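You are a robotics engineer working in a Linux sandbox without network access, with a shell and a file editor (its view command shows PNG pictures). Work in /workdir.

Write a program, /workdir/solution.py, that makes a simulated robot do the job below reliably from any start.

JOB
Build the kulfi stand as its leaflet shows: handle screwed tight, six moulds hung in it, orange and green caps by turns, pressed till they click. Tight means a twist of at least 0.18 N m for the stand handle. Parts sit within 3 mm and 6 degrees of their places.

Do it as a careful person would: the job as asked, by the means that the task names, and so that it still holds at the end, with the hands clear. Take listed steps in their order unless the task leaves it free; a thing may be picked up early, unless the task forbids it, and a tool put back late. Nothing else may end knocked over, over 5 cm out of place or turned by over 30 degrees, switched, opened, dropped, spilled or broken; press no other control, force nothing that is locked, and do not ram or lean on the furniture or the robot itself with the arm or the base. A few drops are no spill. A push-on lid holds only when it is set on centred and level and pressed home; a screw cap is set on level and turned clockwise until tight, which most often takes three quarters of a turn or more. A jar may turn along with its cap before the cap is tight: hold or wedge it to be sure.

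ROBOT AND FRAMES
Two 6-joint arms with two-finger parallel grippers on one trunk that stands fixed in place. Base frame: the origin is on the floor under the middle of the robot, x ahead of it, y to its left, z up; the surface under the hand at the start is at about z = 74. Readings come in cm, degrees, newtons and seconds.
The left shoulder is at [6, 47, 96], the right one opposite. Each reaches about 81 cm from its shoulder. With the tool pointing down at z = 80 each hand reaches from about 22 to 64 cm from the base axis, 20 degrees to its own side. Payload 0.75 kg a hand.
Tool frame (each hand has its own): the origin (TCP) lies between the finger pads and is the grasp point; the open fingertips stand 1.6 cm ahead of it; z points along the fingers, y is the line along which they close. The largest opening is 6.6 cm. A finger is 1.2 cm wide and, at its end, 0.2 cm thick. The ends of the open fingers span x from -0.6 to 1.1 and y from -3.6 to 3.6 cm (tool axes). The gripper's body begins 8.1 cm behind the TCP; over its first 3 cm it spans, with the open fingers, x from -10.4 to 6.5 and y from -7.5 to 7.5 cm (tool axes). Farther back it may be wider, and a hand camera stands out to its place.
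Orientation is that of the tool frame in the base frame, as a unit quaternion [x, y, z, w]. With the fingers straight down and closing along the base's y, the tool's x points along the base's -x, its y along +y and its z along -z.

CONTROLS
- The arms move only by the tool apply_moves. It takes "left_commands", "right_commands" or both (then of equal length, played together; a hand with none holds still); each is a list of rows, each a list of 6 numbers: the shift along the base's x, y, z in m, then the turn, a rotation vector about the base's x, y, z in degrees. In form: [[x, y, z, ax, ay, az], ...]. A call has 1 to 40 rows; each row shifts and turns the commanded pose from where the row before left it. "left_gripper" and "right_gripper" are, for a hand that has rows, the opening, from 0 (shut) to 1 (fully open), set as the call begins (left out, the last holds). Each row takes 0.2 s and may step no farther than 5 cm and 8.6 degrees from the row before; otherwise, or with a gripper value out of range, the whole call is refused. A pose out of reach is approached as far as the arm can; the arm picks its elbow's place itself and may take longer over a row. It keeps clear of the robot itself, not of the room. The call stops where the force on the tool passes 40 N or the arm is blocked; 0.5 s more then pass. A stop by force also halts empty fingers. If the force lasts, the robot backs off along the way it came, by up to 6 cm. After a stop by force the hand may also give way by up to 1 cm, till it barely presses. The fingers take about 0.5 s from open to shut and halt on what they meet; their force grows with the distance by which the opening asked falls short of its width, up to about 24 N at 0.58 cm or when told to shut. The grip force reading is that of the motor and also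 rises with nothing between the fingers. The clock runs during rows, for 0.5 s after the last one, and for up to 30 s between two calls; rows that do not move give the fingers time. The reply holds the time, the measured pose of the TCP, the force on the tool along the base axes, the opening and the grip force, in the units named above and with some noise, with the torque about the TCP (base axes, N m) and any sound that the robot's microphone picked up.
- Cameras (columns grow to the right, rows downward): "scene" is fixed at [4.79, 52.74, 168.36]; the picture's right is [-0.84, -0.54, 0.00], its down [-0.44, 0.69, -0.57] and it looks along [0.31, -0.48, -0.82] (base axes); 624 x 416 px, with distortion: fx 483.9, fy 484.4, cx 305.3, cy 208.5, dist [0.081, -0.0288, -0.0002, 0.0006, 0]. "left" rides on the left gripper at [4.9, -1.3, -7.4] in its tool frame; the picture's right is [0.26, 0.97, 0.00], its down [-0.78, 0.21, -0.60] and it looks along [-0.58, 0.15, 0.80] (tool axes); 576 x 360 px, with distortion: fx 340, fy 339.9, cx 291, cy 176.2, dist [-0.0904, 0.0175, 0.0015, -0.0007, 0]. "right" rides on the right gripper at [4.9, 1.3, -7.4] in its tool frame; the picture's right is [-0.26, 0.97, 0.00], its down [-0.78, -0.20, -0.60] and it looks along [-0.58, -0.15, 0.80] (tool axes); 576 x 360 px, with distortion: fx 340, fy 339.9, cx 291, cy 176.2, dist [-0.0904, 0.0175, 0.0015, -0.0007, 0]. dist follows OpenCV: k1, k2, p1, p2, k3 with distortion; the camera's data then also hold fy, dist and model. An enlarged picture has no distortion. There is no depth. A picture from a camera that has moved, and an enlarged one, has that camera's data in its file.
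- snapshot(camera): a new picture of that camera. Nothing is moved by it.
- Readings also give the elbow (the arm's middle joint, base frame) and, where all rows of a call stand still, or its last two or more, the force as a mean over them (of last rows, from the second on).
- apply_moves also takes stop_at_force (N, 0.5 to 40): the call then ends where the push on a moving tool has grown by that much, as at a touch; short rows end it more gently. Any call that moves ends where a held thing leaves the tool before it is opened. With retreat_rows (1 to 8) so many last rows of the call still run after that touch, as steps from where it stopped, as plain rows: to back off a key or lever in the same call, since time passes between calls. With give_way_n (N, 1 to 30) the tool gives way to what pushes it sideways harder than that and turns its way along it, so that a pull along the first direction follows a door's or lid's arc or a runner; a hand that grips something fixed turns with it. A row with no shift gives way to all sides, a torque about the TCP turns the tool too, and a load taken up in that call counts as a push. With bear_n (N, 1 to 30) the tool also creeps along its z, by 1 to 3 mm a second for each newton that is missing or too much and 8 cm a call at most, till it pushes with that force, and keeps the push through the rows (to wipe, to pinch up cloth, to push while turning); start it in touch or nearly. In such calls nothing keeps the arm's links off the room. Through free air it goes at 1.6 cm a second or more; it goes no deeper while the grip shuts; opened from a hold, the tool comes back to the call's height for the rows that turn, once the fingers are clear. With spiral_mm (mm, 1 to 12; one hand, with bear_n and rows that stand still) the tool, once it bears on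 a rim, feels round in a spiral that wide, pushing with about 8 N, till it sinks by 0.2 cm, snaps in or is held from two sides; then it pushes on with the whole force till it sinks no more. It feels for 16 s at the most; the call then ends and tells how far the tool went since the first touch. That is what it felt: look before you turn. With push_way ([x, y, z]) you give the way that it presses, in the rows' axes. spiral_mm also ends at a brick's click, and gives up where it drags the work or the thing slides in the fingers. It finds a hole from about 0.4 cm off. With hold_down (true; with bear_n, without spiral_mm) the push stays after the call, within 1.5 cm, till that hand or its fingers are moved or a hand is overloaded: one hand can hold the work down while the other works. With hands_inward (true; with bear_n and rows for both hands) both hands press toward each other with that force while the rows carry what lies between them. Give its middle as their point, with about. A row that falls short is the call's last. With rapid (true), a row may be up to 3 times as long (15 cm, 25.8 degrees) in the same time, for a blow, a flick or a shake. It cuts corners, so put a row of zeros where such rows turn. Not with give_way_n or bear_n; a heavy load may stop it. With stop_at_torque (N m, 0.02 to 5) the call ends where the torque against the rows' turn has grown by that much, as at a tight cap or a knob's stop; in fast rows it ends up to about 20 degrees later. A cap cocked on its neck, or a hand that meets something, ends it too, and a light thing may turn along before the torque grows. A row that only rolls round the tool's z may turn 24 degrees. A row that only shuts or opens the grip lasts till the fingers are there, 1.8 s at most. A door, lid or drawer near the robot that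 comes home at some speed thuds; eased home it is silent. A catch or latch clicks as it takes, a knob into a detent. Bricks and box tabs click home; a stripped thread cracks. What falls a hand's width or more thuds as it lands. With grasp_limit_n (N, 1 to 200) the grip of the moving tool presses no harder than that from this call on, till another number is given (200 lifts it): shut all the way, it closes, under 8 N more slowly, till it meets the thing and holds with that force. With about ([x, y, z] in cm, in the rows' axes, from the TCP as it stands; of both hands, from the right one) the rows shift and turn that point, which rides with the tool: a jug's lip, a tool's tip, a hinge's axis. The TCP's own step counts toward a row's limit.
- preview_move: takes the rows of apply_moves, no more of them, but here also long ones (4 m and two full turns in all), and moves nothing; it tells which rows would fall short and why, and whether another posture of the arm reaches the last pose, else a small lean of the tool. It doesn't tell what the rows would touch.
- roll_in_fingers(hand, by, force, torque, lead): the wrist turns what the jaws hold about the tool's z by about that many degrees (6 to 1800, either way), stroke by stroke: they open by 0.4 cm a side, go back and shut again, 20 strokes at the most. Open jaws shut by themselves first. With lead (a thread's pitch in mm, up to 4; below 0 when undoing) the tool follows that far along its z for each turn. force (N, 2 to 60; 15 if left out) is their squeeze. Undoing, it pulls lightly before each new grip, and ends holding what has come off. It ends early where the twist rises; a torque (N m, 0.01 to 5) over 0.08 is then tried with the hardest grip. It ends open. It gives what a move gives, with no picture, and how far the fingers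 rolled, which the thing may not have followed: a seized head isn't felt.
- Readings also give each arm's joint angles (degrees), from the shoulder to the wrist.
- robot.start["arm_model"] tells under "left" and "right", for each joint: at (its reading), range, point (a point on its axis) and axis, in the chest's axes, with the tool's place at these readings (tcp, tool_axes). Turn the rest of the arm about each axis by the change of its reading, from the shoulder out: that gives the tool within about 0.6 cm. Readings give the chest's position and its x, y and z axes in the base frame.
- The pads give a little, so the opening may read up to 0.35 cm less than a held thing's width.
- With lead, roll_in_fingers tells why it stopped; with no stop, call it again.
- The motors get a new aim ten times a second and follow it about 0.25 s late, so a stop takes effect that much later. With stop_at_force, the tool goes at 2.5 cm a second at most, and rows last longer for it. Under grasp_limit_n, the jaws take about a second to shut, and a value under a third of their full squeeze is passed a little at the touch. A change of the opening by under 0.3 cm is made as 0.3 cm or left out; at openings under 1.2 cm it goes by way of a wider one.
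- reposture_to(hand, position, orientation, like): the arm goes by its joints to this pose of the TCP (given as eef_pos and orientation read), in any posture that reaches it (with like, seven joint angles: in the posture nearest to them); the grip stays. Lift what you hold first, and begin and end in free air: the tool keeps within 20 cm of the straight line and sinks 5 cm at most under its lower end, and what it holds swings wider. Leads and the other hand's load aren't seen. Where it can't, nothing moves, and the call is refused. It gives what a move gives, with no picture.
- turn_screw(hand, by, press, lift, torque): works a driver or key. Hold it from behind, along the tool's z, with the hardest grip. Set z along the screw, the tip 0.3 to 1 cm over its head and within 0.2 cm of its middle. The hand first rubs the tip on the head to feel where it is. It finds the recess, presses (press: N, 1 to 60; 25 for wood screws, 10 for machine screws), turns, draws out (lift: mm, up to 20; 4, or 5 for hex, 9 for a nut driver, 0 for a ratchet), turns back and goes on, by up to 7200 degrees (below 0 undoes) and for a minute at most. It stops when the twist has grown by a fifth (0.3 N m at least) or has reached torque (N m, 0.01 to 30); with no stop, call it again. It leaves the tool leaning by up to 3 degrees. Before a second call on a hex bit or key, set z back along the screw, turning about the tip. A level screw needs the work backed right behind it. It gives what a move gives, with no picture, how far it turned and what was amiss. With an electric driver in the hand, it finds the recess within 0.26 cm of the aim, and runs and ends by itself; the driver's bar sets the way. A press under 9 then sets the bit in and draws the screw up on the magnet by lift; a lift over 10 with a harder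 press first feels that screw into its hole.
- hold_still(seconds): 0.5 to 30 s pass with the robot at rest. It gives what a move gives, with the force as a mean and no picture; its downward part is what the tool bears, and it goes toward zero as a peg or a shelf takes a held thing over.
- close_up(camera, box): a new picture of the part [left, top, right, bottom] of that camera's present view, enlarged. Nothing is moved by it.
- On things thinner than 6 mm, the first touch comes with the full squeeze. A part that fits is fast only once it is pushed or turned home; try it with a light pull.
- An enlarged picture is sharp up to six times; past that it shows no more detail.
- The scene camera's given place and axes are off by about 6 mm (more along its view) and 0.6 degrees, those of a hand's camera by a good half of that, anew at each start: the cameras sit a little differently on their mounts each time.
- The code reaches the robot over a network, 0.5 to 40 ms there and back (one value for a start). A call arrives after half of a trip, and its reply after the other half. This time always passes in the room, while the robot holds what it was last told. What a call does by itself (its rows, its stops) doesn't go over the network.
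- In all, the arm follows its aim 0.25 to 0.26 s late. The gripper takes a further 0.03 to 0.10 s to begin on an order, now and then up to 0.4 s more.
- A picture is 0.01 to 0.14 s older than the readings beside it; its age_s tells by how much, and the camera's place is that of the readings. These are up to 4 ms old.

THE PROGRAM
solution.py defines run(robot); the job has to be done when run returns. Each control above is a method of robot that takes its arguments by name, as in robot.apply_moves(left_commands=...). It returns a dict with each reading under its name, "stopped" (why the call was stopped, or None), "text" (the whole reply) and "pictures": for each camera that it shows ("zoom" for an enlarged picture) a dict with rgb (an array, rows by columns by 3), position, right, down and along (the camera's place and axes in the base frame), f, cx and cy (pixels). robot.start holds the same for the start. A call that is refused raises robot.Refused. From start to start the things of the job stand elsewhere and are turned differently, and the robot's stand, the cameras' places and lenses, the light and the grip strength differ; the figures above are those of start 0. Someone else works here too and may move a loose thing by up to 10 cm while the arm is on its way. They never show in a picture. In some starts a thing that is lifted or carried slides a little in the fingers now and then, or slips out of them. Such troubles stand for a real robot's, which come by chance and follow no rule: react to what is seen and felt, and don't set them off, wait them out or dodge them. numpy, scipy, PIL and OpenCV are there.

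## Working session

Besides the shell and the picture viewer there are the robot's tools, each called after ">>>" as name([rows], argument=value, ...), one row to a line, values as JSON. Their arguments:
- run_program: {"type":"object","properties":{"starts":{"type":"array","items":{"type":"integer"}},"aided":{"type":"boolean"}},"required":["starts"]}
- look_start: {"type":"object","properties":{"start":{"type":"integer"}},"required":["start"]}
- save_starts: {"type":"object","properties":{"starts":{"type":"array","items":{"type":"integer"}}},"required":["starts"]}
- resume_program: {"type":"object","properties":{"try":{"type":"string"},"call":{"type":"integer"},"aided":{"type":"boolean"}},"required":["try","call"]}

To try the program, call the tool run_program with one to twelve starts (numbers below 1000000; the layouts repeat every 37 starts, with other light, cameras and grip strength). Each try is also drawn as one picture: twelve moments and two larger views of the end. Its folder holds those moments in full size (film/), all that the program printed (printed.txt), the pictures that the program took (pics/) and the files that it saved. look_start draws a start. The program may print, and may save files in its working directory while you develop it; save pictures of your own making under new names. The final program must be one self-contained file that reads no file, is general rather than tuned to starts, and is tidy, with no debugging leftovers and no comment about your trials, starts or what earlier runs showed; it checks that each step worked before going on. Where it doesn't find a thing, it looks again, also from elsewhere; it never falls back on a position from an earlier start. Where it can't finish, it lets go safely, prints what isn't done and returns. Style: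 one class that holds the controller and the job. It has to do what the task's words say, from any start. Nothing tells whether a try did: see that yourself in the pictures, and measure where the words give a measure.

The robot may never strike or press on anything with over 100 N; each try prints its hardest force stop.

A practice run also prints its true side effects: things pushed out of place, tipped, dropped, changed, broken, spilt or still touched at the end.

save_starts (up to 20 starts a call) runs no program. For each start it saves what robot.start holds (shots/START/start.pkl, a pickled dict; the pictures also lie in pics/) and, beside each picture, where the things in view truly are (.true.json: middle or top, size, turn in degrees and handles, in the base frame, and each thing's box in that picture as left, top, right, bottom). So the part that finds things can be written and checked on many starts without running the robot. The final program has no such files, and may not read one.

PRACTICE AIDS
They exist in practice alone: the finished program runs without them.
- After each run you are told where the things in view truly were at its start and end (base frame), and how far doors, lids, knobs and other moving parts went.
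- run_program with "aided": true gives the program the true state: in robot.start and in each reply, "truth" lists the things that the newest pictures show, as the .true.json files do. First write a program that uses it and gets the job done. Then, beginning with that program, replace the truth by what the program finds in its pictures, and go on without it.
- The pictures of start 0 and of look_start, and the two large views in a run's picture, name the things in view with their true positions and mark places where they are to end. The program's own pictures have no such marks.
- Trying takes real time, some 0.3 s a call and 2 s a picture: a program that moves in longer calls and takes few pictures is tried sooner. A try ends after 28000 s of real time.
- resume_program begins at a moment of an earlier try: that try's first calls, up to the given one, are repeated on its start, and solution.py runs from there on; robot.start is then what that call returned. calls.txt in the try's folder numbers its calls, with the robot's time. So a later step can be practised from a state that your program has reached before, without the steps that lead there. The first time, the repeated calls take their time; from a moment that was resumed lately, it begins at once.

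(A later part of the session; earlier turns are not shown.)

```bash
cd /workdir && cat src/70_job.py src/90_run.py; cat dev/t40.py
```

```text
    # ------------------------------------------------------------ the stand

    def rod_tip(self):
        return top_of(self.part_named('foot'))

    def rod_goal(self, kind):
        """A part's seat on the rod; its way there starts high enough for the rod to show beneath it."""
        seat = point_on(self.part_named('foot'), ROD_SEATS[kind])
        hover = self.rod_tip()[2] - seat[2] + 2.2 + 0.6 * SHAPES[kind].profile[:, 0].max()
        return thing(kind, seat, np.eye(3), way=np.outer(np.linspace(1, hover, 4), UP))

    def fit_at(self, part, origin, yaw=0.0):
        part.origin, part.frame, part.place = origin, spin(2, yaw), 'fitted'

    def shift_stand(self, shift, angle=0.0):
        pivot, rotation = self.rod_tip(), spin(2, angle)
        for part in self.fitted(*PARTS):
            part.origin, part.frame = pivot + shift + rotation @ (part.origin - pivot), rotation @ part.frame

    def measure_stand(self, views, shift=0.25, yaws=(0,), places=()):
        """Moves all that is fitted to where the views show the stand, near where it was or at one of the places.

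        False if they don't show it.
        """
        foot, *riders = self.fitted(*PARTS)
        blockers = self.blockers(foot, *riders) + bodies_of(self.load(arm) for arm in self.arms if arm.held)
        riders = [seen_from(part, foot.origin, foot.frame) for part in riders]
        spread = np.diag([shift, shift, 0.25, 0.3, 0.3, 9 * shift])
        fits = [(fit(thing('foot', place, spin(2, yaw) @ foot.frame), views, spread, blockers, riders), abs(yaw))
                for place, yaw in product([foot.origin, *places], yaws if self.fitted('disc') else (0,))]
        found = max(fits, key=lambda pair: pair[0].support - 0.0003 * pair[1])[0]
        if found.support < 0.36 or found.evidence < 80:
            return False
        self.shift_stand(top_of(found) - top_of(foot), turn_of(found.frame @ foot.frame.T)[2])
        return True

    def view_stand(self, count=2):
        """Looks at the whole stand from several sides, and around it if it has been moved. Gives the views, or none."""
        for distances in ((28, 35), (36, 42), (28, 35)):
            views = self.look_at(self.rod_tip() - 2 * UP, 11, count, distances, (35, 50, 62))
            if self.measure_stand(views, 0.8, (0, 20, -20)):
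                return views
            self.search_stand()
        return []

    def search_stand(self):
        """Finds the stand anew near where it was."""
        foot, key = self.part_named('foot'), self.fitted('foot', 'disc')[-1]
        views = self.look_at(key.origin, 30, 4, (36, 42), (10, 25, 40))
        level = key.origin[2] - (BOARD_TOP if key.kind == 'disc' else TABLE)
        guesses = search([key.kind], key.origin, 12, views, rise=level)[:3] if views else []
        places = [np.r_[guess.origin[:2], foot.origin[2]] for guess in guesses]
        self.measure_stand(views, 0.6, range(-180, 180, 20), places)

    def side_views(self, arm, point):
        """Pictures of the held part and a point below it, taken by the other hand if that gets there."""
        load = self.load(arm)
        return self.look_at((point + load.origin) / 2, length(point - load.origin) / 2 + 4.5, 2, (26, 33, 42),
                            (55, 64, 72), [self.other(arm)]) or [self.picture(arm)]

    def sight(self, arm, point):
        """Measures where the stand is below the held part. False if it doesn't show where it is thought to be."""
        load, views = self.load(arm), self.side_views(arm, point)
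        disagreement = middle_of(load) - middle_of(self.measure_hold(arm, views, 0.25))
        seen = self.measure_stand(views)
        self.shift_stand(disagreement * seen)
        arm.hold.origin += disagreement @ self.tool(arm)[1]
        return seen

    def sinks_over(self, arm, tip):
        """Lowers the held part over a tip. True if it is felt and seen to go down, and a cap to stay level.

        It enters by the shoulder alone, since joints that break loose one after another would swing it aside.
        """
        dip = np.degrees(1 / length((tip - shoulder(arm.side))[:2])) * np.eye(6)[1]
        entry = self.joints_for(arm, *self.placing_pose(arm, tip + 0.15 * UP, UP))
        if not self.settle_at(arm, *self.tool(arm, entry - 0.35 * dip), arm.hold.origin, 0.11):
            return False
        way = np.linspace(0, self.load(arm).origin[2] - tip[2] + 0.55, 5)[1:]
        self.follow(arm, arm.q + np.outer(way, dip), settle=1, touching=True)
        hold = arm.hold
        for depth, most_left in ENTRY[:1] if hold.kind == 'handle' else ENTRY:
            if self.lower(arm, tip - depth * UP, UP, 0.3) > most_left or not self.still_holds(arm):
                return False
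        load = self.measure_hold(arm, [self.picture(arm)])
        arm.hold = hold
        return load.origin[2] < tip[2] - 0.35 and (tilt_of(load) < 4 or load.kind not in CAPS)

    def slip_over(self, arm, base):
        """Gets the held part onto the top of the rod or of a mould, taking aim anew till that enters it."""
        hover, hold = self.load(arm).origin[2] - top_of(base)[2], arm.hold
        for shift in PECKS:
            if not (self.sight(arm, top_of(base)) and angle_between(arm.hold.frame[:, 2], hold.frame[:, 2]) < 12):
                break
            if self.sinks_over(arm, top_of(base) + shift) or 'snap' in self.heard:
                return True
            self.glide(arm, *self.placing_pose(arm, top_of(base) + shift + hover * UP, UP), settle=1)
            if not (self.still_holds(arm) and self.measure_hold(arm, [self.picture(arm)]) and arm.sure):
                break
        return False

    # ------------------------------------------------------------ the steps of the leaflet

    def choose_site(self, foot):
        """The straight way on the table to the best site for the foot, and the loose parts that lie in that way.

        Where the right arm won't reach all moulds, there has to be room to hand caps over in front of the robot.
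        """
        loose, radius = self.others(foot)[1:], foot.shape.profile[0, 0]
        sites, _ = self.free_sites(radius + 0.3, self.obstacles(foot, *loose))
        ways = np.linspace(foot.origin * [1, 1, 0] + TABLE * UP, sites, 30)
        gaps = np.array([KDTree(skin_of(part)[:, :2]).query(ways[..., :2])[0] for part in loose]) - radius
        in_way = (gaps.min(1) < np.minimum(gaps[:, 0] - 0.1, 0.7)) | (gaps[:, -1] < 1.5)
        rims = ways[:, :, None] + (radius - 0.3) * heading(np.arange(0, 360, 15.0))
        left, right = (length((sites - shoulder(arm.side))[:, :2]) for arm in self.arms)
        handover = np.maximum(14 - length(sites[:, :2] - [self.table_edge.origin[0] + 3.5, 0]), 0) * (right > 56)
        cost = (0.1 * np.maximum(left, right) + 1.5 * np.maximum(np.minimum(left, right) - 54, 0) + 0.6 * handover
                + (self.ground(rims) > TABLE).any(2).sum(0) * 5
                + np.where(in_way, 1.5, 0.1 * np.maximum(4.5 - gaps[:, -1], 0) ** 2).sum(0))
        return ways[:, cost.argmin()], [part for part, blocks in zip(loose, in_way[:, cost.argmin()]) if blocks]

    def plan_slide(self, foot, way):
        """The cheapest grasp on the rod with which an arm follows a way, and that arm's turn along it; or None."""
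        points, options = self.obstacles(foot), []
        spot = thing('foot', foot.origin, np.eye(3), way=UP[None], misses=foot.misses)
        for arm, (hold, cost) in product(self.arms, holds_for('foot')):
            sights = bearing(way - shoulder(arm.side))
            for visit in self.visits(arm, hold, [spot]):
                visit.turns = spin(2, sights - sights[0])
                qs = self.joints_for(arm, *tool_for(hold, way, visit.turns @ visit.frame @ hold.frame))
                visit.cost, visit.laden = visit.cost + cost + np.maximum(2 - joint_room(qs).min() / 7, 0) ** 2, qs[::3]
                if joint_room(qs).min() > 1 and abs(np.diff(qs, axis=0)).max() < 15:
                    options.append(visit)
        return self.best_visit(sorted(options, key=lambda each: each.cost), points)

    def place_foot(self):
        """Slides the foot, which is too heavy to lift at arm's length, to where both hands reach it well."""
        foot = self.part_named('foot')
        for _ in range(6):
            self.free_hands()
            if not self.locate(foot):
                return False
            way, in_way = self.choose_site(foot)
            if in_way:
                area = np.concatenate([circle(place, UP, 9, 24)[0] for place in way[::3]] + [way])
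                if not self.put_aside(in_way[0], area):
                    return False
            elif length(way[-1] - way[0]) < 2 and foot.place == 'confirmed':
                self.fit_at(foot, foot.origin)
                return True
            else:
                visit = length(way[-1] - way[0]) >= 2 and self.plan_slide(foot, way)
                if visit and self.grip(foot, visit):
                    self.note_hold(visit.arm, foot)
                    tcp, frame = self.tool(visit.arm)
                    places = way + visit.turns @ (tcp - foot.origin * [1, 1, 0] - TABLE * UP) + 0.1 * UP
                    self.follow(visit.arm, self.joints_for(visit.arm, places, visit.turns @ frame), settle=1,
                                touching=True)
                    self.release(visit.arm, visit.opening)
                foot.misses += 1
                self.confirm(foot)
        return False

    def thread(self, kind):
        """Puts the sleeve, the disc or the handle on the rod."""
        part = self.part_named(kind)
        if part.place != 'hand' and self.locate(part) and self.nested(part) and self.check_seat(part):
            return True
        visit = self.deliver([part], [self.rod_goal(kind)])
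        if not visit:
            return False
        arm = visit.arm
        if self.slip_over(arm, self.part_named('foot')):
            start = self.load(arm).origin
            way = start[2] - self.rod_goal(kind).origin[2]
            for sunk in np.linspace(0, way, int(way / 1.2) + 2)[1:] if kind != 'handle' else ():
                if self.lower(arm, start - sunk * UP, UP) > 0.5:
                    break
            self.release(arm, visit.opening)
        return not arm.held and self.check_seat(part)

    def check_seat(self, part):
        """Looks whether a part sits in its place on the rod; the handle may still stand on top of its thread."""
        views, goal = self.view_stand(), self.rod_goal(part.kind)
        spread = np.diag([0.1, 0.1, 0.4, 1, 1, 6])
        guesses = [thing(part.kind, nest, spin(2, yaw))
                   for nest, yaw in product(self.nests(part.kind), (0, 20, 40) if part.kind == 'disc' else (0,))]
        found = max((fit(guess, views, spread, self.blockers(guess, part)) for guess in guesses), key=lambda f: f.support)
        above = found.origin[2] - goal.origin[2]
        if found.support * tint_of(found, views, self.blockers(found, part)) < 0.3 or not self.nested(found):
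            part.place = 'lost'
        elif above < (THREAD + 0.35 if part.kind == 'handle' else 0.35):
            self.fit_at(part, goal.origin + above * UP * (part.kind == 'handle'), bearing(found.frame[:, 0]))
        else:
            self.move_to(part, found)
            part.place = 'confirmed'
        return part.place == 'fitted'

    def roll(self, arm, to, sink=0.0, **options):
        """Turns the wrist to an angle, counted clockwise from above, while the hand sinks by so much."""
        tcp, frame = self.tool(arm, arm.aim)
        lowered = self.joints_for(arm, tcp - sink * UP, frame)
        if sink:
            self.command(arm, [arm.aim, lowered])
        return self.command(arm, [arm.aim, np.r_[arm.aim[:5], arm.side * to]], 2.8, settle=2, **options)

    def tighten(self, arm):
        """Turns the gripped handle on slowly, pressing the stand to the table. Gives the greatest twist felt."""
        twist = 0.0
        for sink in (0.4, 0.3, 0, 0.3, 0, 0.3, 0, 0):
            self.roll(arm, arm.side * arm.aim[5] + 3, sink)
            twist = max(twist, arm.torque[2])
            if twist > 2 * TIGHT:
                break
        return twist

    def screw_handle(self):
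        """Screws the handle down, stroke by stroke, till it is tight and sits on the disc's hub."""
        handle = self.part_named('handle')
        spot = thing('handle', handle.origin, np.eye(3), way=UP[None], misses=handle.misses)
        visits = [visit for arm in self.arms for visit in self.visits(arm, hold_of('handle', 7.15, 0.6, 0, 0), [spot])
                  if arm.side * visit.empty[0, 5] < -130]
        visit = self.best_visit(sorted(visits, key=lambda each: each.cost), self.obstacles(handle))
        twist = 0.0
        if visit and self.grip(handle, visit):
            arm = visit.arm
            for _ in range(10):
                if not self.roll(arm, STROKE, 0.13, stop_at_torque=0.15) or arm.torque[2] > 0.12:
                    twist = self.tighten(arm)
                if twist > 1.5 * TIGHT:
                    break
                self.set_grip(arm, visit.opening)
                self.roll(arm, -STROKE)
                self.set_grip(arm, 0, settle=1)
            self.set_grip(arm, visit.opening)
            self.withdraw(arm)
        handle.misses += 1
        self.tight = (self.check_seat(handle) and twist > 1.5 * TIGHT
                      and handle.origin[2] < self.rod_goal('handle').origin[2] + 0.3)
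        return self.tight

    def disc_holes(self):
        return self.holes()[len(RACK_HOLES):]

    def note_hung(self):
        """Counts the moulds that are seen to hang in the disc as fitted."""
        for mould, hole in product(self.unfitted('mould'), self.disc_holes()):
            def hangs():
                return length((hole - point_on(mould, HANG)) * [1, 1, 0.7]) < 0.7 and tilt_of(mould) < 7

            near = mould.place != 'hand' and length(hole - point_on(mould, HANG)) < 2
            if near and (mould.place == 'doubtful' or not hangs()):
                self.confirm(mould)
            if mould.place in ('loose', 'confirmed') and hangs():
                self.fit_at(mould, hole - HANG * UP)

    def hang_mould(self):
        """Hangs one more mould in the disc: lying ones first, wherever they get; then the far holes are filled."""
        before = len(self.fitted('mould'))
        self.note_hung()
        moulds = self.unfitted('mould')
        holes = sorted((hole for hole in self.free_holes() if length(self.disc_holes() - hole).min() < 1),
                       key=lambda hole: -length(hole - self.rack.origin))
        lying = [mould for mould in moulds if tilt_of(mould) > 45 or mould.place == 'hand']
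        standing = [mould for mould in moulds if tilt_of(mould) <= 45]
        hung = self.fitted('mould') if self.failures % 2 else []
        for parts, goals in ((lying, holes), (standing, holes[:1]), (standing, holes[1:]), (hung, holes[:1])):
            arm = parts and goals and self.fetch(parts, self.hole_spots(goals))
            if arm:
                visit = self.bring(arm, self.hole_spots(goals))
                if visit and (self.measure_stand([self.picture(arm)])
                              or self.sight(arm, point_on(visit.spot, HANG))):
                    hole = min(self.disc_holes(), key=lambda each: length(each - visit.spot.origin))
                    self.put(arm, self.hole_spots([hole])[0], visit.opening)
                break
        self.note_hung()
        return len(self.fitted('mould')) > before

    def press_home(self, arm, seat):
        """Presses a cap down ever harder till it clicks, or till the fingers slide on it."""
        seat = np.r_[self.load(arm).origin[:2], seat[2]]
        for push in np.arange(0, 30, 2.5):
            if ('snap' in self.heard or arm.force[2] > HARDEST_PRESS
                    or self.lower(arm, seat - 0.3 * UP, UP, push=push) < -0.2):
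                break
        self.lower(arm, seat + 0.1 * UP, UP)
        return 'snap' in self.heard

    def press_from_above(self, arm, cap, seat):
        """Presses a cap that lies level on its mould with the tips of the shut fingers."""
        if not self.remeasure(cap, [self.picture(arm)], 2.5) or length(cap.origin - seat) > 0.6 or tilt_of(cap) > 6:
            return False
        frame = self.tool(arm)[1]
        arm.hold = thing(cap.kind, FINGERTIP - cap.shape.height * UP @ frame, frame.T)
        self.set_grip(arm, 0)
        if self.settle_at(arm, *self.placing_pose(arm, seat + UP, UP)):
            self.press_home(arm, seat)
        self.withdraw(arm)
        return 'snap' in self.heard

    def cap_mould(self):
        """Presses a cap on one more mould, in the colour that its place in the ring asks for."""
        caps = self.fitted(*CAPS)
        bare = [mould for mould in self.fitted('mould') if all(length((cap.origin - mould.origin)[:2]) > 3 for cap in caps)]
        mould = max(bare, key=lambda each: length(each.origin - self.cap_board.origin))
        kinds = CAPS
        if caps:
            steps = angle_between(*((each.origin - self.rod_tip()) * [1, 1, 0] for each in (mould, caps[0]))) / 60
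            kinds = [CAPS[(CAPS.index(caps[0].kind) + round(steps)) % 2]]
        seat = top_of(mould) - CAP_DEPTH * UP
        goal = thing(kinds[0], seat, np.eye(3), way=np.outer([1.5, 4], UP), push=HARDEST_PRESS, misses=self.failures)
        visit = self.deliver(self.unfitted(*kinds), [goal])
        if not visit:
            return False
        arm, cap, hover = visit.arm, visit.arm.held, self.tool(visit.arm)
        self.heard = ''
        if not self.slip_over(arm, mould):
            return False
        seat = top_of(mould) - CAP_DEPTH * UP
        clicked = self.press_home(arm, seat)
        if not clicked and tilt_of(self.measure_hold(arm, self.side_views(arm, seat), 0.25)) > 8:
            self.glide(arm, *hover, settle=1)
            return False
        self.release(arm, visit.opening)
        if clicked or self.press_from_above(arm, cap, seat):
            self.fit_at(cap, seat)
        else:
            cap.place = 'doubtful'
        return cap.place == 'fitted'

    # ------------------------------------------------------------ the whole job

    def steps_left(self):
        """What is still to be done, in the leaflet's order: its description, its parts and the step that does it."""
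        steps = [('stand the foot in reach', self.unfitted('foot'), self.place_foot)]
        steps += [(f'put the {kind} on the rod', self.unfitted(kind), partial(self.thread, kind)) for kind in ROD_SEATS]
        steps += [('screw the handle tight', [] if self.tight else [self.part_named('handle')], self.screw_handle),
                  ('hang the moulds', self.unfitted('mould'), self.hang_mould),
                  ('press the caps on', self.unfitted(*CAPS), self.cap_mould)]
        return [Record(words=words, parts=parts, do=do) for words, parts, do in steps if parts]

    def inspect(self):
        """Looks the finished stand over. A cap that doesn't show in its place counts as lost."""
        views = self.view_stand(3)
        for cap in self.fitted(*CAPS) if views else ():
            found = self.rate(cap, views, cap)
            if found.rating < 0.7 or length(found.origin - cap.origin) > 0.5:
                cap.place = 'lost'
        return bool(views) and not self.steps_left()

    def assemble(self):
        """Does one step after the other, and tries again where one fails. True once the stand is seen to be right."""
        for _ in range(60):
            steps = self.steps_left()
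            if not steps and self.inspect():
                return True
            self.failures = 0 if steps and steps[0].do() else self.failures + 1
            if self.failures == 9:
                break
            if self.failures and self.fitted('foot'):
                self.view_stand()
            if self.failures in (2, 4, 6):
                self.free_hands()
        self.free_hands()
        return False

    def build(self):
        self.survey()
        self.calibrate()
        self.take_stock()
        for part in self.parts:
            self.locate(part)
        done = self.assemble()
        for arm in self.arms:
            self.travel(arm, HOME)
        if done:
            print('The kulfi stand is built.')
        else:
            print('Not done:', ', '.join(step.words for step in self.steps_left()) or 'check the finished stand')


def run(robot):
    KulfiBuilder(robot).build()
"""take_stock offline against truth"""
from ck import *
for n in map(int,sys.argv[1:]):
    runs=sorted(glob.glob('/workdir/runs/*_start%d/views.pkl'%n)); runs=[r for r in runs if glob.glob(os.path.dirname(r)+'/ck_*stand.pkl')]
    if not runs: continue
    d=load(first(runs[-1].split('/')[-2])); T=[t for v in d.views for t in getattr(v,'truth',[]) if 'centre' in t]
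    d.parts=[]; c=time.process_time(); d.rates=[]; d.take_stock(); out=[]
    for p in d.parts:
        e=min([length(middle_of(p)-t['centre']) for t in T if p.kind in t['name']],default=99)
        if e>1.3 or p.place!='loose': out.append('%s:%s e%.1f'%(brief(p),p.place,e))
    print(n,'%.0fs'%(time.process_time()-c),*out,flush=True)
```

```bash
cd /workdir && cat src/10_geometry.py src/20_shapes.py
```

```text
"""Builds the kulfi stand with two arms and their hand cameras.

The arms first calibrate themselves from overlapping pictures of the table. Every part is then
found by matching its outline in several pictures, and looked at again before it is taken, in the
hand, and once it is in place. Lengths are in cm and angles in degrees, in the calibrated base frame.
"""
from collections import Counter
from functools import lru_cache, partial
from itertools import groupby, islice, product
from types import SimpleNamespace as Record

import cv2
import numpy as np
from scipy import ndimage
from scipy.linalg import block_diag
from scipy.sparse import coo_matrix
from scipy.sparse.csgraph import connected_components, dijkstra
from scipy.spatial import ConvexHull, KDTree
from scipy.spatial.transform import Rotation

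# ---------------------------------------------------------------- geometry

X, Y, UP = np.eye(3)


def unit(v):
    return v / np.maximum(length(v), 1e-12)[..., None]


def length(v):
    return np.sqrt(np.einsum('...i,...i', v, v))


def turn(vector):
    """Rotation matrix of a rotation vector."""
    return Rotation.from_rotvec(np.array(vector, float), degrees=True).as_matrix()


def turn_of(matrix):
    """Rotation vector of a rotation matrix."""
    return Rotation.from_matrix(matrix).as_rotvec(degrees=True)


def turns_between(frames):
    """Rotation vectors that lead from each frame to the next."""
    return turn_of(frames[1:] @ np.swapaxes(frames[:-1], 1, 2))


def spin(axis, angle):
    """Rotation matrices about the coordinate axis 0, 1 or 2."""
    angle = np.radians(angle)
    i, j = (axis + 1) % 3, (axis + 2) % 3
    matrix = np.zeros(np.shape(angle) + (3, 3))
    matrix[..., axis, axis] = 1
    matrix[..., i, i] = matrix[..., j, j] = np.cos(angle)
    matrix[..., j, i], matrix[..., i, j] = np.sin(angle), -np.sin(angle)
    return matrix


def angle_between(a, b):
    a, b = unit(a), unit(b)
    return np.degrees(2 * np.arctan2(length(a - b), length(a + b)))


def swing(a, b):
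    """The shortest rotation that takes direction a to direction b."""
    return turn(unit(np.cross(a, b)) * angle_between(a, b))


def frame_along(axis):
    """A frame whose z is the given axis."""
    return swing(UP, axis) if axis[2] > -0.999 else swing(-UP, axis) @ spin(0, 180)


def bearing(v):
    return np.degrees(np.arctan2(v[..., 1], v[..., 0]))


def heading(angle):
    return spin(2, angle)[..., 0]


def box(xs, ys, zs):
    return np.array(list(product(xs, ys, zs)), float)


def hull(points):
    """A convex body: its corners, and its faces as rows (normal, offset)."""
    shell = ConvexHull(points)
    return Record(corners=shell.points[shell.vertices], faces=np.unique(shell.equations.round(4), axis=0))


def placed(body, origin, frame):
    normals = body.faces[:, :3] @ frame.T
    return Record(corners=body.corners @ frame.T + origin, faces=np.c_[normals, body.faces[:, 3] - normals @ origin])


def distance_to(body, points):
    """Signed distance of points from a convex body; near its corners it reads short."""
    return (body.faces[:, :3] @ points.T + body.faces[:, 3:]).max(0)


def skin_of_bodies(bodies):
    """Points that fill convex bodies coarsely."""
    shares = np.array([0, 0.25, 0.5])[:, None, None, None]
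    return np.concatenate([(shares * b.corners[:, None] + (1 - shares) * b.corners).reshape(-1, 3) for b in bodies])


def hidden(points, eye, bodies, margin=0.0):
    """Which points lie behind or in one of the bodies, seen from the eye."""
    covered = np.zeros(len(points), bool)
    for body in bodies:
        near = (body.faces[:, :3] @ eye + body.faces[:, 3] - margin)[:, None]
        far = body.faces[:, :3] @ points.T + body.faces[:, 3:] - margin
        if ((near[:, 0] > 0) & (far.min(1, initial=1) > 0)).any():
            continue
        crossing = near / np.where(near == far, 1e-9, near - far)
        enter = np.where(far <= near, crossing, 0).max(0, initial=0)
        leave = np.where(far > near, crossing, 1).min(0, initial=1)
        covered |= enter < leave
    return covered


def circle(centre, axis, radius, count):
    """Points on a circle, and its tangents there."""
    frame = frame_along(axis)
    angles = np.arange(count) * 360 / count
    return centre + radius * heading(angles) @ frame.T, heading(angles + 90) @ frame.T


def segment(start, end, step):
    """Points on a straight line, and its tangents there."""
    count = max(2, int(length(end - start) / step))
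    share = (np.arange(count)[:, None] + 0.5) / count
    return start + share * (end - start), np.tile(unit(end - start), (count, 1))


def cheapest_chain(costs):
    """The cheapest way from place 0 to place 1 with up to three grasps, given the cost of each grasp at each place.

    Gives its cost and its (place, grasp) pairs.
    """
    outward, onward = costs[:2, None] + costs
    there, on = outward.min(1), onward.min(1)
    there[:2], on[:2] = (0, np.inf), (np.inf, 0)
    before, after = there[:, None] + costs, on[:, None] + costs
    grasp = (before.min(0) + after.min(0)).argmin()
    start, end = before[:, grasp].argmin(), after[:, grasp].argmin()
    first, last = outward[start].argmin(), onward[end].argmin()
    chain = [(0, first), (start, first)] * int(start > 1) + [(start, grasp), (end, grasp)]
    chain += [(end, last), (1, last)] * int(end > 1)
    return before[start, grasp] + after[end, grasp], chain


def joined(curves):
    return tuple(np.concatenate(column) for column in zip(*curves))


# ---------------------------------------------------------------- the robot

UPPER_ARM, FOREARM, HAND = np.hypot(30, 6), 30.0, 20.0
ELBOW_OFFSET = np.degrees(np.arctan2(6, 30))
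JOINT_LOW = np.array([-60, -66, 18, -120, 14, -170.0])    # clear of limits, full stretch and a straight wrist
JOINT_HIGH = np.array([120, 69.3, 168, 120, 122, 170.0])
HOME = np.array([-5.0, -25, 100, 0, 100, 0])
FULL_GAP = 6.6
PLATFORM = hull(box((-20, 17), (-65, 65), (70, 82)))
FOREARM_BODY = hull(box((-4, 4), (-4, 4), (-3, FOREARM + 3)))
FINGER_SECTIONS = ((1.6, -0.2, 0.85, 0.25), (0, -0.75, 1.15, 0.95), (-2.5, -1.85, 1.9, 2.25),
                   (-5, -2.7, 2.8, 2.7), (-6, -2.8, 2.8, 3.1), (-7.8, -2.4, 2.4, 3.0))    # z, x from, x to, thickness
FINGERTIP = np.array([0.3, 0, 1.6])
CALIBRATION_SPREAD = np.r_[1, 2, 2, 4, 4, 4, [1] * 3, [0.4] * 6]    # joint zeros, shoulder, camera shift and turn


def shoulder(side):
    return np.array([6, -47.0 * side, 96])


def forward(side, q):
    """TCP, tool frame, elbow and wrist at joint angles q; side is -1 for the left arm and 1 for the right."""
    q = np.moveaxis(np.asarray(q, float), -1, 0)
    base = spin(2, side * q[0])
    elbow = shoulder(side) + UPPER_ARM * (base @ spin(1, q[1] + ELBOW_OFFSET))[..., 2]
    forearm = base @ spin(1, q[1] + q[2])
    wrist = elbow + FOREARM * forearm[..., 2]
    frame = forearm @ spin(2, side * q[3]) @ spin(1, q[4]) @ spin(2, side * q[5])
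    return wrist + HAND * frame[..., 2], frame, elbow, wrist


def inverse(side, tcp, frame):
    """Joint angles for tool poses; a pose out of reach comes out with a straight elbow."""
    wrist = tcp - HAND * frame[..., 2] - shoulder(side)
    reach = length(wrist)
    slope = angle_between(wrist, UP)

    def corner(near, far):
        return np.degrees(np.arccos(np.clip((near ** 2 + reach ** 2 - far ** 2) / (2 * near * reach), -1, 1)))

    upper, lower = slope - corner(UPPER_ARM, FOREARM), slope + corner(FOREARM, UPPER_ARM)
    rest = np.swapaxes(spin(2, bearing(wrist)) @ spin(1, lower), -1, -2) @ frame
    return np.stack([side * bearing(wrist), upper - ELBOW_OFFSET, lower - upper + ELBOW_OFFSET,
                     side * bearing(rest[..., 2]), angle_between(rest[..., 2], UP),
                     side * bearing(rest[..., 2, :] * [-1, 1, 0])], -1)


def joint_room(q):
    """Degrees left to the nearest joint limit."""
    return np.minimum(q - JOINT_LOW, JOINT_HIGH - q).min(-1)


def joint_play(q, weight=0.0):
    """The edges of the band in which each joint's reading trails its command, with a weight in the hand."""
    tcp, _, elbow, wrist = forward(1, q)
    lever = length((0.75 * wrist + 0.25 * tcp - shoulder(1))[:2])
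    torques = weight / 100 * np.array([0, length((tcp - shoulder(1))[:2]), length((tcp - elbow)[:2]), 0, 0, 0])
    middle = np.array([0, 0.034 * lever - 0.25, 0.42, 0, 0, 0]) + [0, 0.35, 0.22, 0, 0, 0] * torques
    half = np.array([0.15, 0.3 + 0.015 * lever, 0.35, 0.2, 0.22, 0.2]) + 0.1 * np.maximum(torques, 0)
    return middle + [-half, half]


def lens_place(side):
    return np.array([4.9, 1.3 * side, -7.4])


@lru_cache(None)
def gripper(side, gap_mm):
    """The gripper as convex bodies in the tool frame, the two fingers first."""
    half = gap_mm / 20
    fingers = [[(x, way * y, z) for z, left, right, thickness in FINGER_SECTIONS
                for x in (left, right) for y in (half, half + thickness)] for way in (1, -1)]
    rail = box((-2.2, 2.2), (-7.6, 7.6), (-8, -10.5))
    camera = box((2, 6.5), (1.3 * side - 2, 1.3 * side + 2), (-7.9, -11))
    bracket = np.r_[box((-10.6, -6), (-3.2, 3.2), (-8.3, -13)), box((-12, -2), (-3.2, 3.2), (-11, -15))]
    wrist = box((-3.2, 3.2), (-3.8, 3.8), (-10, -23))
    return [hull(points) for points in (*fingers, rail, camera, bracket, wrist)]


def base_room(side, q):
    """How far the hand stays from the robot's platform and from the arm's own column."""
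    tcp, frame = forward(side, q)[:2]
    points = np.concatenate([body.corners for body in gripper(side, 50)]) @ frame.T + tcp
    platform = np.maximum(points[:, 0] - 19, points[:, 2] - 83.7)
    column = np.maximum(length((points - shoulder(side))[:, :2]) - 12, points[:, 2] - 102)
    return min(platform.min(), column.min())


def aimed_camera(side, target, distance, azimuth, lean, roll, rise=0.2):
    """Tool pose whose camera sees the target from a distance, leaning from straight down towards an azimuth."""
    ray = unit(np.array([-0.58, -0.15 * side, 0.8]) + rise * np.array([0.78, 0.2 * side, 0.6]))
    frame = spin(2, azimuth) @ spin(1, -np.asarray(lean)) @ spin(2, roll) @ spin(1, 180) @ swing(ray, UP)
    return target - frame @ ray * np.asarray(distance)[..., None] - frame @ lens_place(side), frame


# ---------------------------------------------------------------- the things of the job

TABLE, BOARD_TOP, RACK_TOP = 74.0, 74.8, 80.8
BOARD = (17.0, 12.5)                                      # half length and half width
RACK_ENDS, RACK_HALF_WIDTH = (-7.5, 16.5), 8.0            # in the mould board's frame
RACK_HOLES = box((-3.5, 4.5, 12.5), (-4, 4), (0,))
PEGS = box((-12.5,), (-4.5, 4.5), (0.5, 1.0, 1.5))[:, None] + 0.35 * heading(90.0 * np.arange(4))
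DISC_HOLES = 6.2 * heading(60.0 * np.arange(6))
DISC_PLATE, HOLE_RADIUS = 0.38, 1.88


def turned_shape(profile, rings=(), recess=None, holes=(), colour=None, tinted=()):
    """A solid of revolution. Profile, rings and the two ends of a recess, floor and mouth, are (radius, height)."""
    profile = np.array(profile, float)
    slices = [(a, b) for a, b in zip(profile, profile[1:]) if b[1] > a[1]]
    bodies = [hull(np.concatenate([circle((z + lip) * UP, UP, r, 12)[0] for r, z in ends for lip in (-0.005, 0.005)]))
              for ends in slices]
    rim = np.r_[[(0.1, profile[0, 1])], profile, [(0.1, profile[-1, 1])]]
    stations = np.concatenate([np.linspace(a, b, int(length(b - a) / 0.9) + 1, endpoint=False)
                               for a, b in zip(rim, rim[1:])] + [rim[-1:]])
    skin = np.concatenate([circle(z * UP, UP, r, int(2 * np.pi * r / 0.7) + 1)[0] for r, z in stations])
    return Record(profile=profile, slices=slices, rings=list(rings), recess=recess, holes=holes, wires=(),
                  bodies=bodies, skin=skin, height=profile[-1, 1], colour=colour, tinted=np.array(tinted, float))


def flat_shape(outlines, holes=(), bodies=()):
    """A thing known by closed outlines and holes in level planes."""
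    wires = [(a, b) for corners in outlines for a, b in zip(corners, np.roll(corners, 1, 0))]
    skin = [box(*(np.linspace(low, high, int((high - low) / 0.9) + 1) for low, high in zip(b.min(0), b.max(0))))
            for b in bodies]
    return Record(profile=(), slices=(), rings=[], recess=None, holes=holes, wires=wires, height=0.0, colour=None,
                  bodies=[hull(b) for b in bodies], skin=np.concatenate(skin + [np.zeros((0, 3))]))


def rectangle(xs, ys, z):
    return box(xs, ys, (z,))[[0, 1, 3, 2]]


def rack_shape():
    top, xs, w = RACK_TOP - BOARD_TOP, RACK_ENDS, RACK_HALF_WIDTH
    walls = [box(xs, (way * (w - 0.8), way * w), (0, top)) for way in (1, -1)]
    outlines = [rectangle((-BOARD[0], BOARD[0]), (-BOARD[1], BOARD[1]), 0), rectangle(xs, (-w, w), top)]
    return flat_shape(outlines, [(hole + top * UP, HOLE_RADIUS) for hole in RACK_HOLES],
                      walls + [box(xs, (-w, w), (top - 0.4, top))])


def cap_shape(colour):
    return turned_shape([(2.4, 0), (2.4, 1.6)], rings=[(2.2, 0)], recess=[(2.2, 1.42), (2.2, 0)], colour=colour,
                        tinted=circle(1.6 * UP, UP, 1.4, 6)[0])


CAPS = ('orange cap', 'green cap')
SHAPES = {
    'foot': turned_shape([(7.6, 0), (7.6, 0.45), (1, 0.8), (1, 1.2), (0.4, 1.2), (0.4, 10), (0.25, 10.2)]),
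    'sleeve': turned_shape([(1, 0), (1, 5.8)], rings=[(0.5, 0), (0.5, 5.8)], colour='black',
                           tinted=np.outer(np.linspace(0.6, 5.2, 6), UP)),
    'disc': turned_shape([(8.8, 0), (8.8, DISC_PLATE), (1.2, DISC_PLATE), (1.2, 2)], rings=[(0.44, 2)],
                         holes=[(hole + DISC_PLATE * UP, HOLE_RADIUS) for hole in DISC_HOLES]),
    'handle': turned_shape([(1.08, 0), (1.08, 1.4), (0.78, 1.4), (0.78, 5.8), (1.46, 6.45), (1.46, 8), (1.08, 8.4)],
                           rings=[(0.5, 0)], colour='black', tinted=np.outer(np.linspace(0.6, 7.8, 8), UP)),
    'mould': turned_shape([(0.8, 0), (1.86, 5.3), (2.1, 5.6), (2.1, 8.0), (2.03, 8.6)], rings=[(1.85, 8.6)],
                          recess=[(1.78, 8.0), (1.85, 8.6)], colour='steel',
                          tinted=np.outer(np.linspace(1.5, 7.5, 7), UP)),
    'orange cap': cap_shape('orange'),
    'green cap': cap_shape('green'),
    'fingertip': turned_shape([(0.02, 0), (0.02, 0.1)]),
    'cap board': flat_shape([rectangle((-BOARD[0], BOARD[0]), (-BOARD[1], BOARD[1]), 0)]),
    'rack': rack_shape(),
    'table edge': flat_shape([np.array([-20 * Y, 20 * Y])]),
}
GRIPS = {    # ways to hold a thing: height of the grasp on it, depth of the grasp in the fingers, cost
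    'foot': [(6.5, 0.5, 0), (8.5, 0.5, 0.3)],
    'sleeve': [(4.9, 0.6, 0), (5.0, 1.0, 0.3), (3.4, 0.9, 0.8)],
    'disc': [(1.45, 0.8, 0)],
    'handle': [(7.15, 0.6, 0), (7.15, 1.1, 0.8), (4.6, 0.9, 0.5), (2.8, 0.9, 1.5)],
    'mould': [(7.3, 0.6, 0), (7.7, 0.9, 0.3), (6.2, 1.0, 1.0)],
    **dict.fromkeys(CAPS, [(0.95, 0.9, 0)]),
}
LAST_GRIPS = {    # for a thing that lies in a tight corner or upside down
    'sleeve': [(2.9, 1.1, 2), (4.2, 1.2, 2), (5.5, 1.1, 2)],
    'handle': [(0.6, 0.9, 3), (3.7, 1.1, 2), (5.2, 1.1, 2), (7.8, 1.1, 2)],
    'mould': [(1.3, 1.0, 4), (2.8, 1.0, 3), (4.4, 1.0, 2), (7.0, 1.3, 2), (8.2, 1.2, 2)],
    **dict.fromkeys(CAPS, [(0.55, 1.1, 2), (1.1, 1.1, 2)]),
}
BACK = np.array([0, 2, 4.5, 7.5])    # distances from a grasp on the open hand's way in and out


def thing(kind, origin, frame, **more):
    return Record(kind=kind, shape=SHAPES[kind], origin=np.array(origin, float), frame=frame, **more)


def resting_frame(axis):
    """The frame with that z whose y is level."""
    return spin(2, bearing(axis)) @ spin(1, angle_between(axis, UP))


def point_on(part, height):
    return part.origin + height * part.frame[:, 2]


def middle_of(part):
    return point_on(part, part.shape.height / 2)


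def top_of(part):
    return point_on(part, part.shape.height)


def tilt_of(part):
    return angle_between(part.frame[:, 2], UP)


def bodies_of(parts):
    return [placed(body, part.origin, part.frame) for part in parts for body in part.shape.bodies]


def skin_of(part):
    return part.shape.skin @ part.frame.T + part.origin


def hold_of(kind, height, depth, lean, across=0.25):
    """A thing's pose in the tool frame: gripped at a height on its axis, with the tool leaning from that axis."""
    frame = spin(1, 180 - lean).T
    return thing(kind, np.array([across, 0, depth]) - height * frame[:, 2], frame)


def width_of(hold):
    """How wide a thing is where the pads meet it."""
    radii, heights = hold.shape.profile.T
    return 2 * np.interp((np.array([0.25, 0, 0.8]) - hold.origin) @ hold.frame[:, 2], heights, radii)


@lru_cache(None)
def holds_for(kind, awkward=False):
    """The ways to hold a kind of thing in which the gripper clears it, each with a cost."""
    holds = [(hold_of(kind, height, depth, lean), cost + 0.012 * abs(lean) + 0.1 * (lean % 10))
             for height, depth, cost in GRIPS[kind] + LAST_GRIPS.get(kind, []) * awkward for lean in range(-135, 136, 5)]
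    return [(hold, cost) for hold, cost in holds
            if min(distance_to(body, skin_of(hold) + back * UP).min()
                   for body in gripper(1, round(10 * width_of(hold)) + 7) for back in BACK) > 0.03]


def fingertip_holds():
    """The lowest point of the shut fingers as if it were a held thing, for the ways in which the tool may lean."""
    corners = np.concatenate([finger.corners for finger in gripper(1, 0)[:2]])
    frames = [(spin(1, 180 - lean) @ spin(2, roll)).T for lean in (5, 20, *range(35, 70, 5))
              for roll in range(0, 360, 45)]
    return [thing('fingertip', corners[(corners @ frame[:, 2]).argmin()], frame) for frame in frames]


def carried(hold, tcp, frame):
    """Where a held thing is."""
    return thing(hold.kind, tcp + frame @ hold.origin, frame @ hold.frame)


def seen_from(part, tcp, frame):
    """A thing's pose in a tool's frame."""
    return thing(part.kind, (part.origin - tcp) @ frame, frame.T @ part.frame)


def tool_for(hold, origin, frame):
    """The tool poses that put a held thing at given poses."""
    tool = frame @ hold.frame.T
    return origin - tool @ hold.origin, tool


def self_hidden(shape, points, eye):
    """Which points of a solid of revolution the solid itself hides; all in its own frame."""
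    covered = np.zeros(len(points), bool)
    sight = eye - points
    sight[:, 2] += 1e-9
    for (r0, z0), (r1, z1) in shape.slices:
        ends = (np.array([[z0 + 0.01], [z1 - 0.01]]) - points[:, 2]) / sight[:, 2]
        first, last = np.maximum(ends.min(0), 0), np.minimum(ends.max(0), 1)
        slope = (r1 - r0) / (z1 - z0)
        radius, growth = r0 - 0.01 + slope * (points[:, 2] - z0), slope * sight[:, 2]
        a = (sight[:, :2] ** 2).sum(1) - growth ** 2
        b = (sight[:, :2] * points[:, :2]).sum(1) - radius * growth
        c = (points[:, :2] ** 2).sum(1) - radius ** 2
        t = np.array([first, last, np.clip(-b / np.maximum(a, 1e-9), first, last)])
        covered |= (first < last) & ((a * t * t + 2 * b * t + c).min(0) < 0)
    return covered


@lru_cache(None)
def fixed_edges(kind, step):
    shape = SHAPES[kind]
    rings = [(z * UP, r) for r, z in [*shape.profile, *shape.rings]] + list(shape.holes)
    return joined([circle(centre, UP, r, int(max(8, 2 * np.pi * r / step))) for centre, r in rings]
                  + [segment(a, b, step) for a, b in shape.wires])


def outline(part, eye, step):
    """Points and tangents of the part's edges and contours that face the eye."""
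    shape, eye = part.shape, (eye - part.origin) @ part.frame
    curves = [fixed_edges(part.kind, step)]
    towards = unit(eye * [1, 1, 0])
    for (r0, z0), (r1, z1) in shape.slices:
        cosine = (r0 + (r1 - r0) / (z1 - z0) * (eye[2] - z0)) / max(length(eye[:2]), 1e-6)
        if z1 - z0 > step and abs(cosine) < 1:
            for way in (1, -1):
                out = cosine * towards + way * np.sqrt(1 - cosine ** 2) * np.array([-towards[1], towards[0], 0])
                curves.append(segment(z0 * UP + r0 * out, z1 * UP + r1 * out, step))
    points, tangents = joined(curves)
    seen = ~(self_hidden(shape, points, eye) if shape.slices else hidden(points, eye, shape.bodies, -0.05))
    points, tangents = points[seen], tangents[seen]
    if shape.recess:
        (radius, z), (mouth, level) = shape.recess
        ring, along = circle(z * UP, UP, radius, int(2 * np.pi * radius / step))
        share = (level - z) / (eye[2] - z)
        seen = (length((ring + (eye - ring) * share)[:, :2]) < mouth - 0.1) & (0 < share < 1)
        points, tangents = np.r_[points, ring[seen]], np.r_[tangents, along[seen]]
    return points @ part.frame.T + part.origin, tangents @ part.frame.T


def joint_outline(parts, eye, step):
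    """The outline of parts that hide each other."""
    curves = []
    for part in parts:
        points, tangents = outline(part, eye, step)
        seen = ~hidden(points, eye, bodies_of(other for other in parts if other is not part), -0.03)
        curves.append((points[seen], tangents[seen]))
    return joined(curves)


def flipped(part):
    return thing(part.kind, top_of(part), part.frame @ spin(0, 180))


def fallen_poses(kind):
    """The ways a thing may rest against something or upside down, like those of rest_poses."""
    shape = SHAPES[kind]
    return [((TABLE + BOARD_TOP) / 2 - ((shape.skin - shape.height / 2 * UP) @ spin(1, tilt)[2]).min(), tilt,
             np.arange(0, 360 if tilt < 180 else 1, 15)) for tilt in (22, 45, 67, 90, 112, 135, 157, 180)]


def rest_poses(kind):
    """The ways a thing may rest: (height of its middle, tilt, bearings to try)."""
    ground, half = (TABLE + BOARD_TOP) / 2, SHAPES[kind].height / 2
    around = np.arange(0, 360, 12)
    return {'foot': [(TABLE + half, 0, [0])],
            'disc': [(BOARD_TOP + half, 0, np.arange(0, 60, 5))],
            'sleeve': [(ground + half, 0, [0]), (ground + 1, 90, np.arange(0, 180, 12))],
            'handle': [(ground + half, 0, [0]), (ground + 1.45, 89, around)],
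            'mould': [(TABLE + half, 0, [0]), (BOARD_TOP + 0.2 + half, 0, [0]),
                      (TABLE + 1.9, 80, around), (BOARD_TOP + 1.8, 78, around)],
            'cap board': [(BOARD_TOP, 0, np.arange(-20, 21, 2))],
            'table edge': [(TABLE, 0, np.arange(-10, 11, 1))],
            'rack': [(BOARD_TOP, 0, np.arange(-20, 21, 2))]}.get(kind, [(ground + 0.2 + half, 0, [0])])
```

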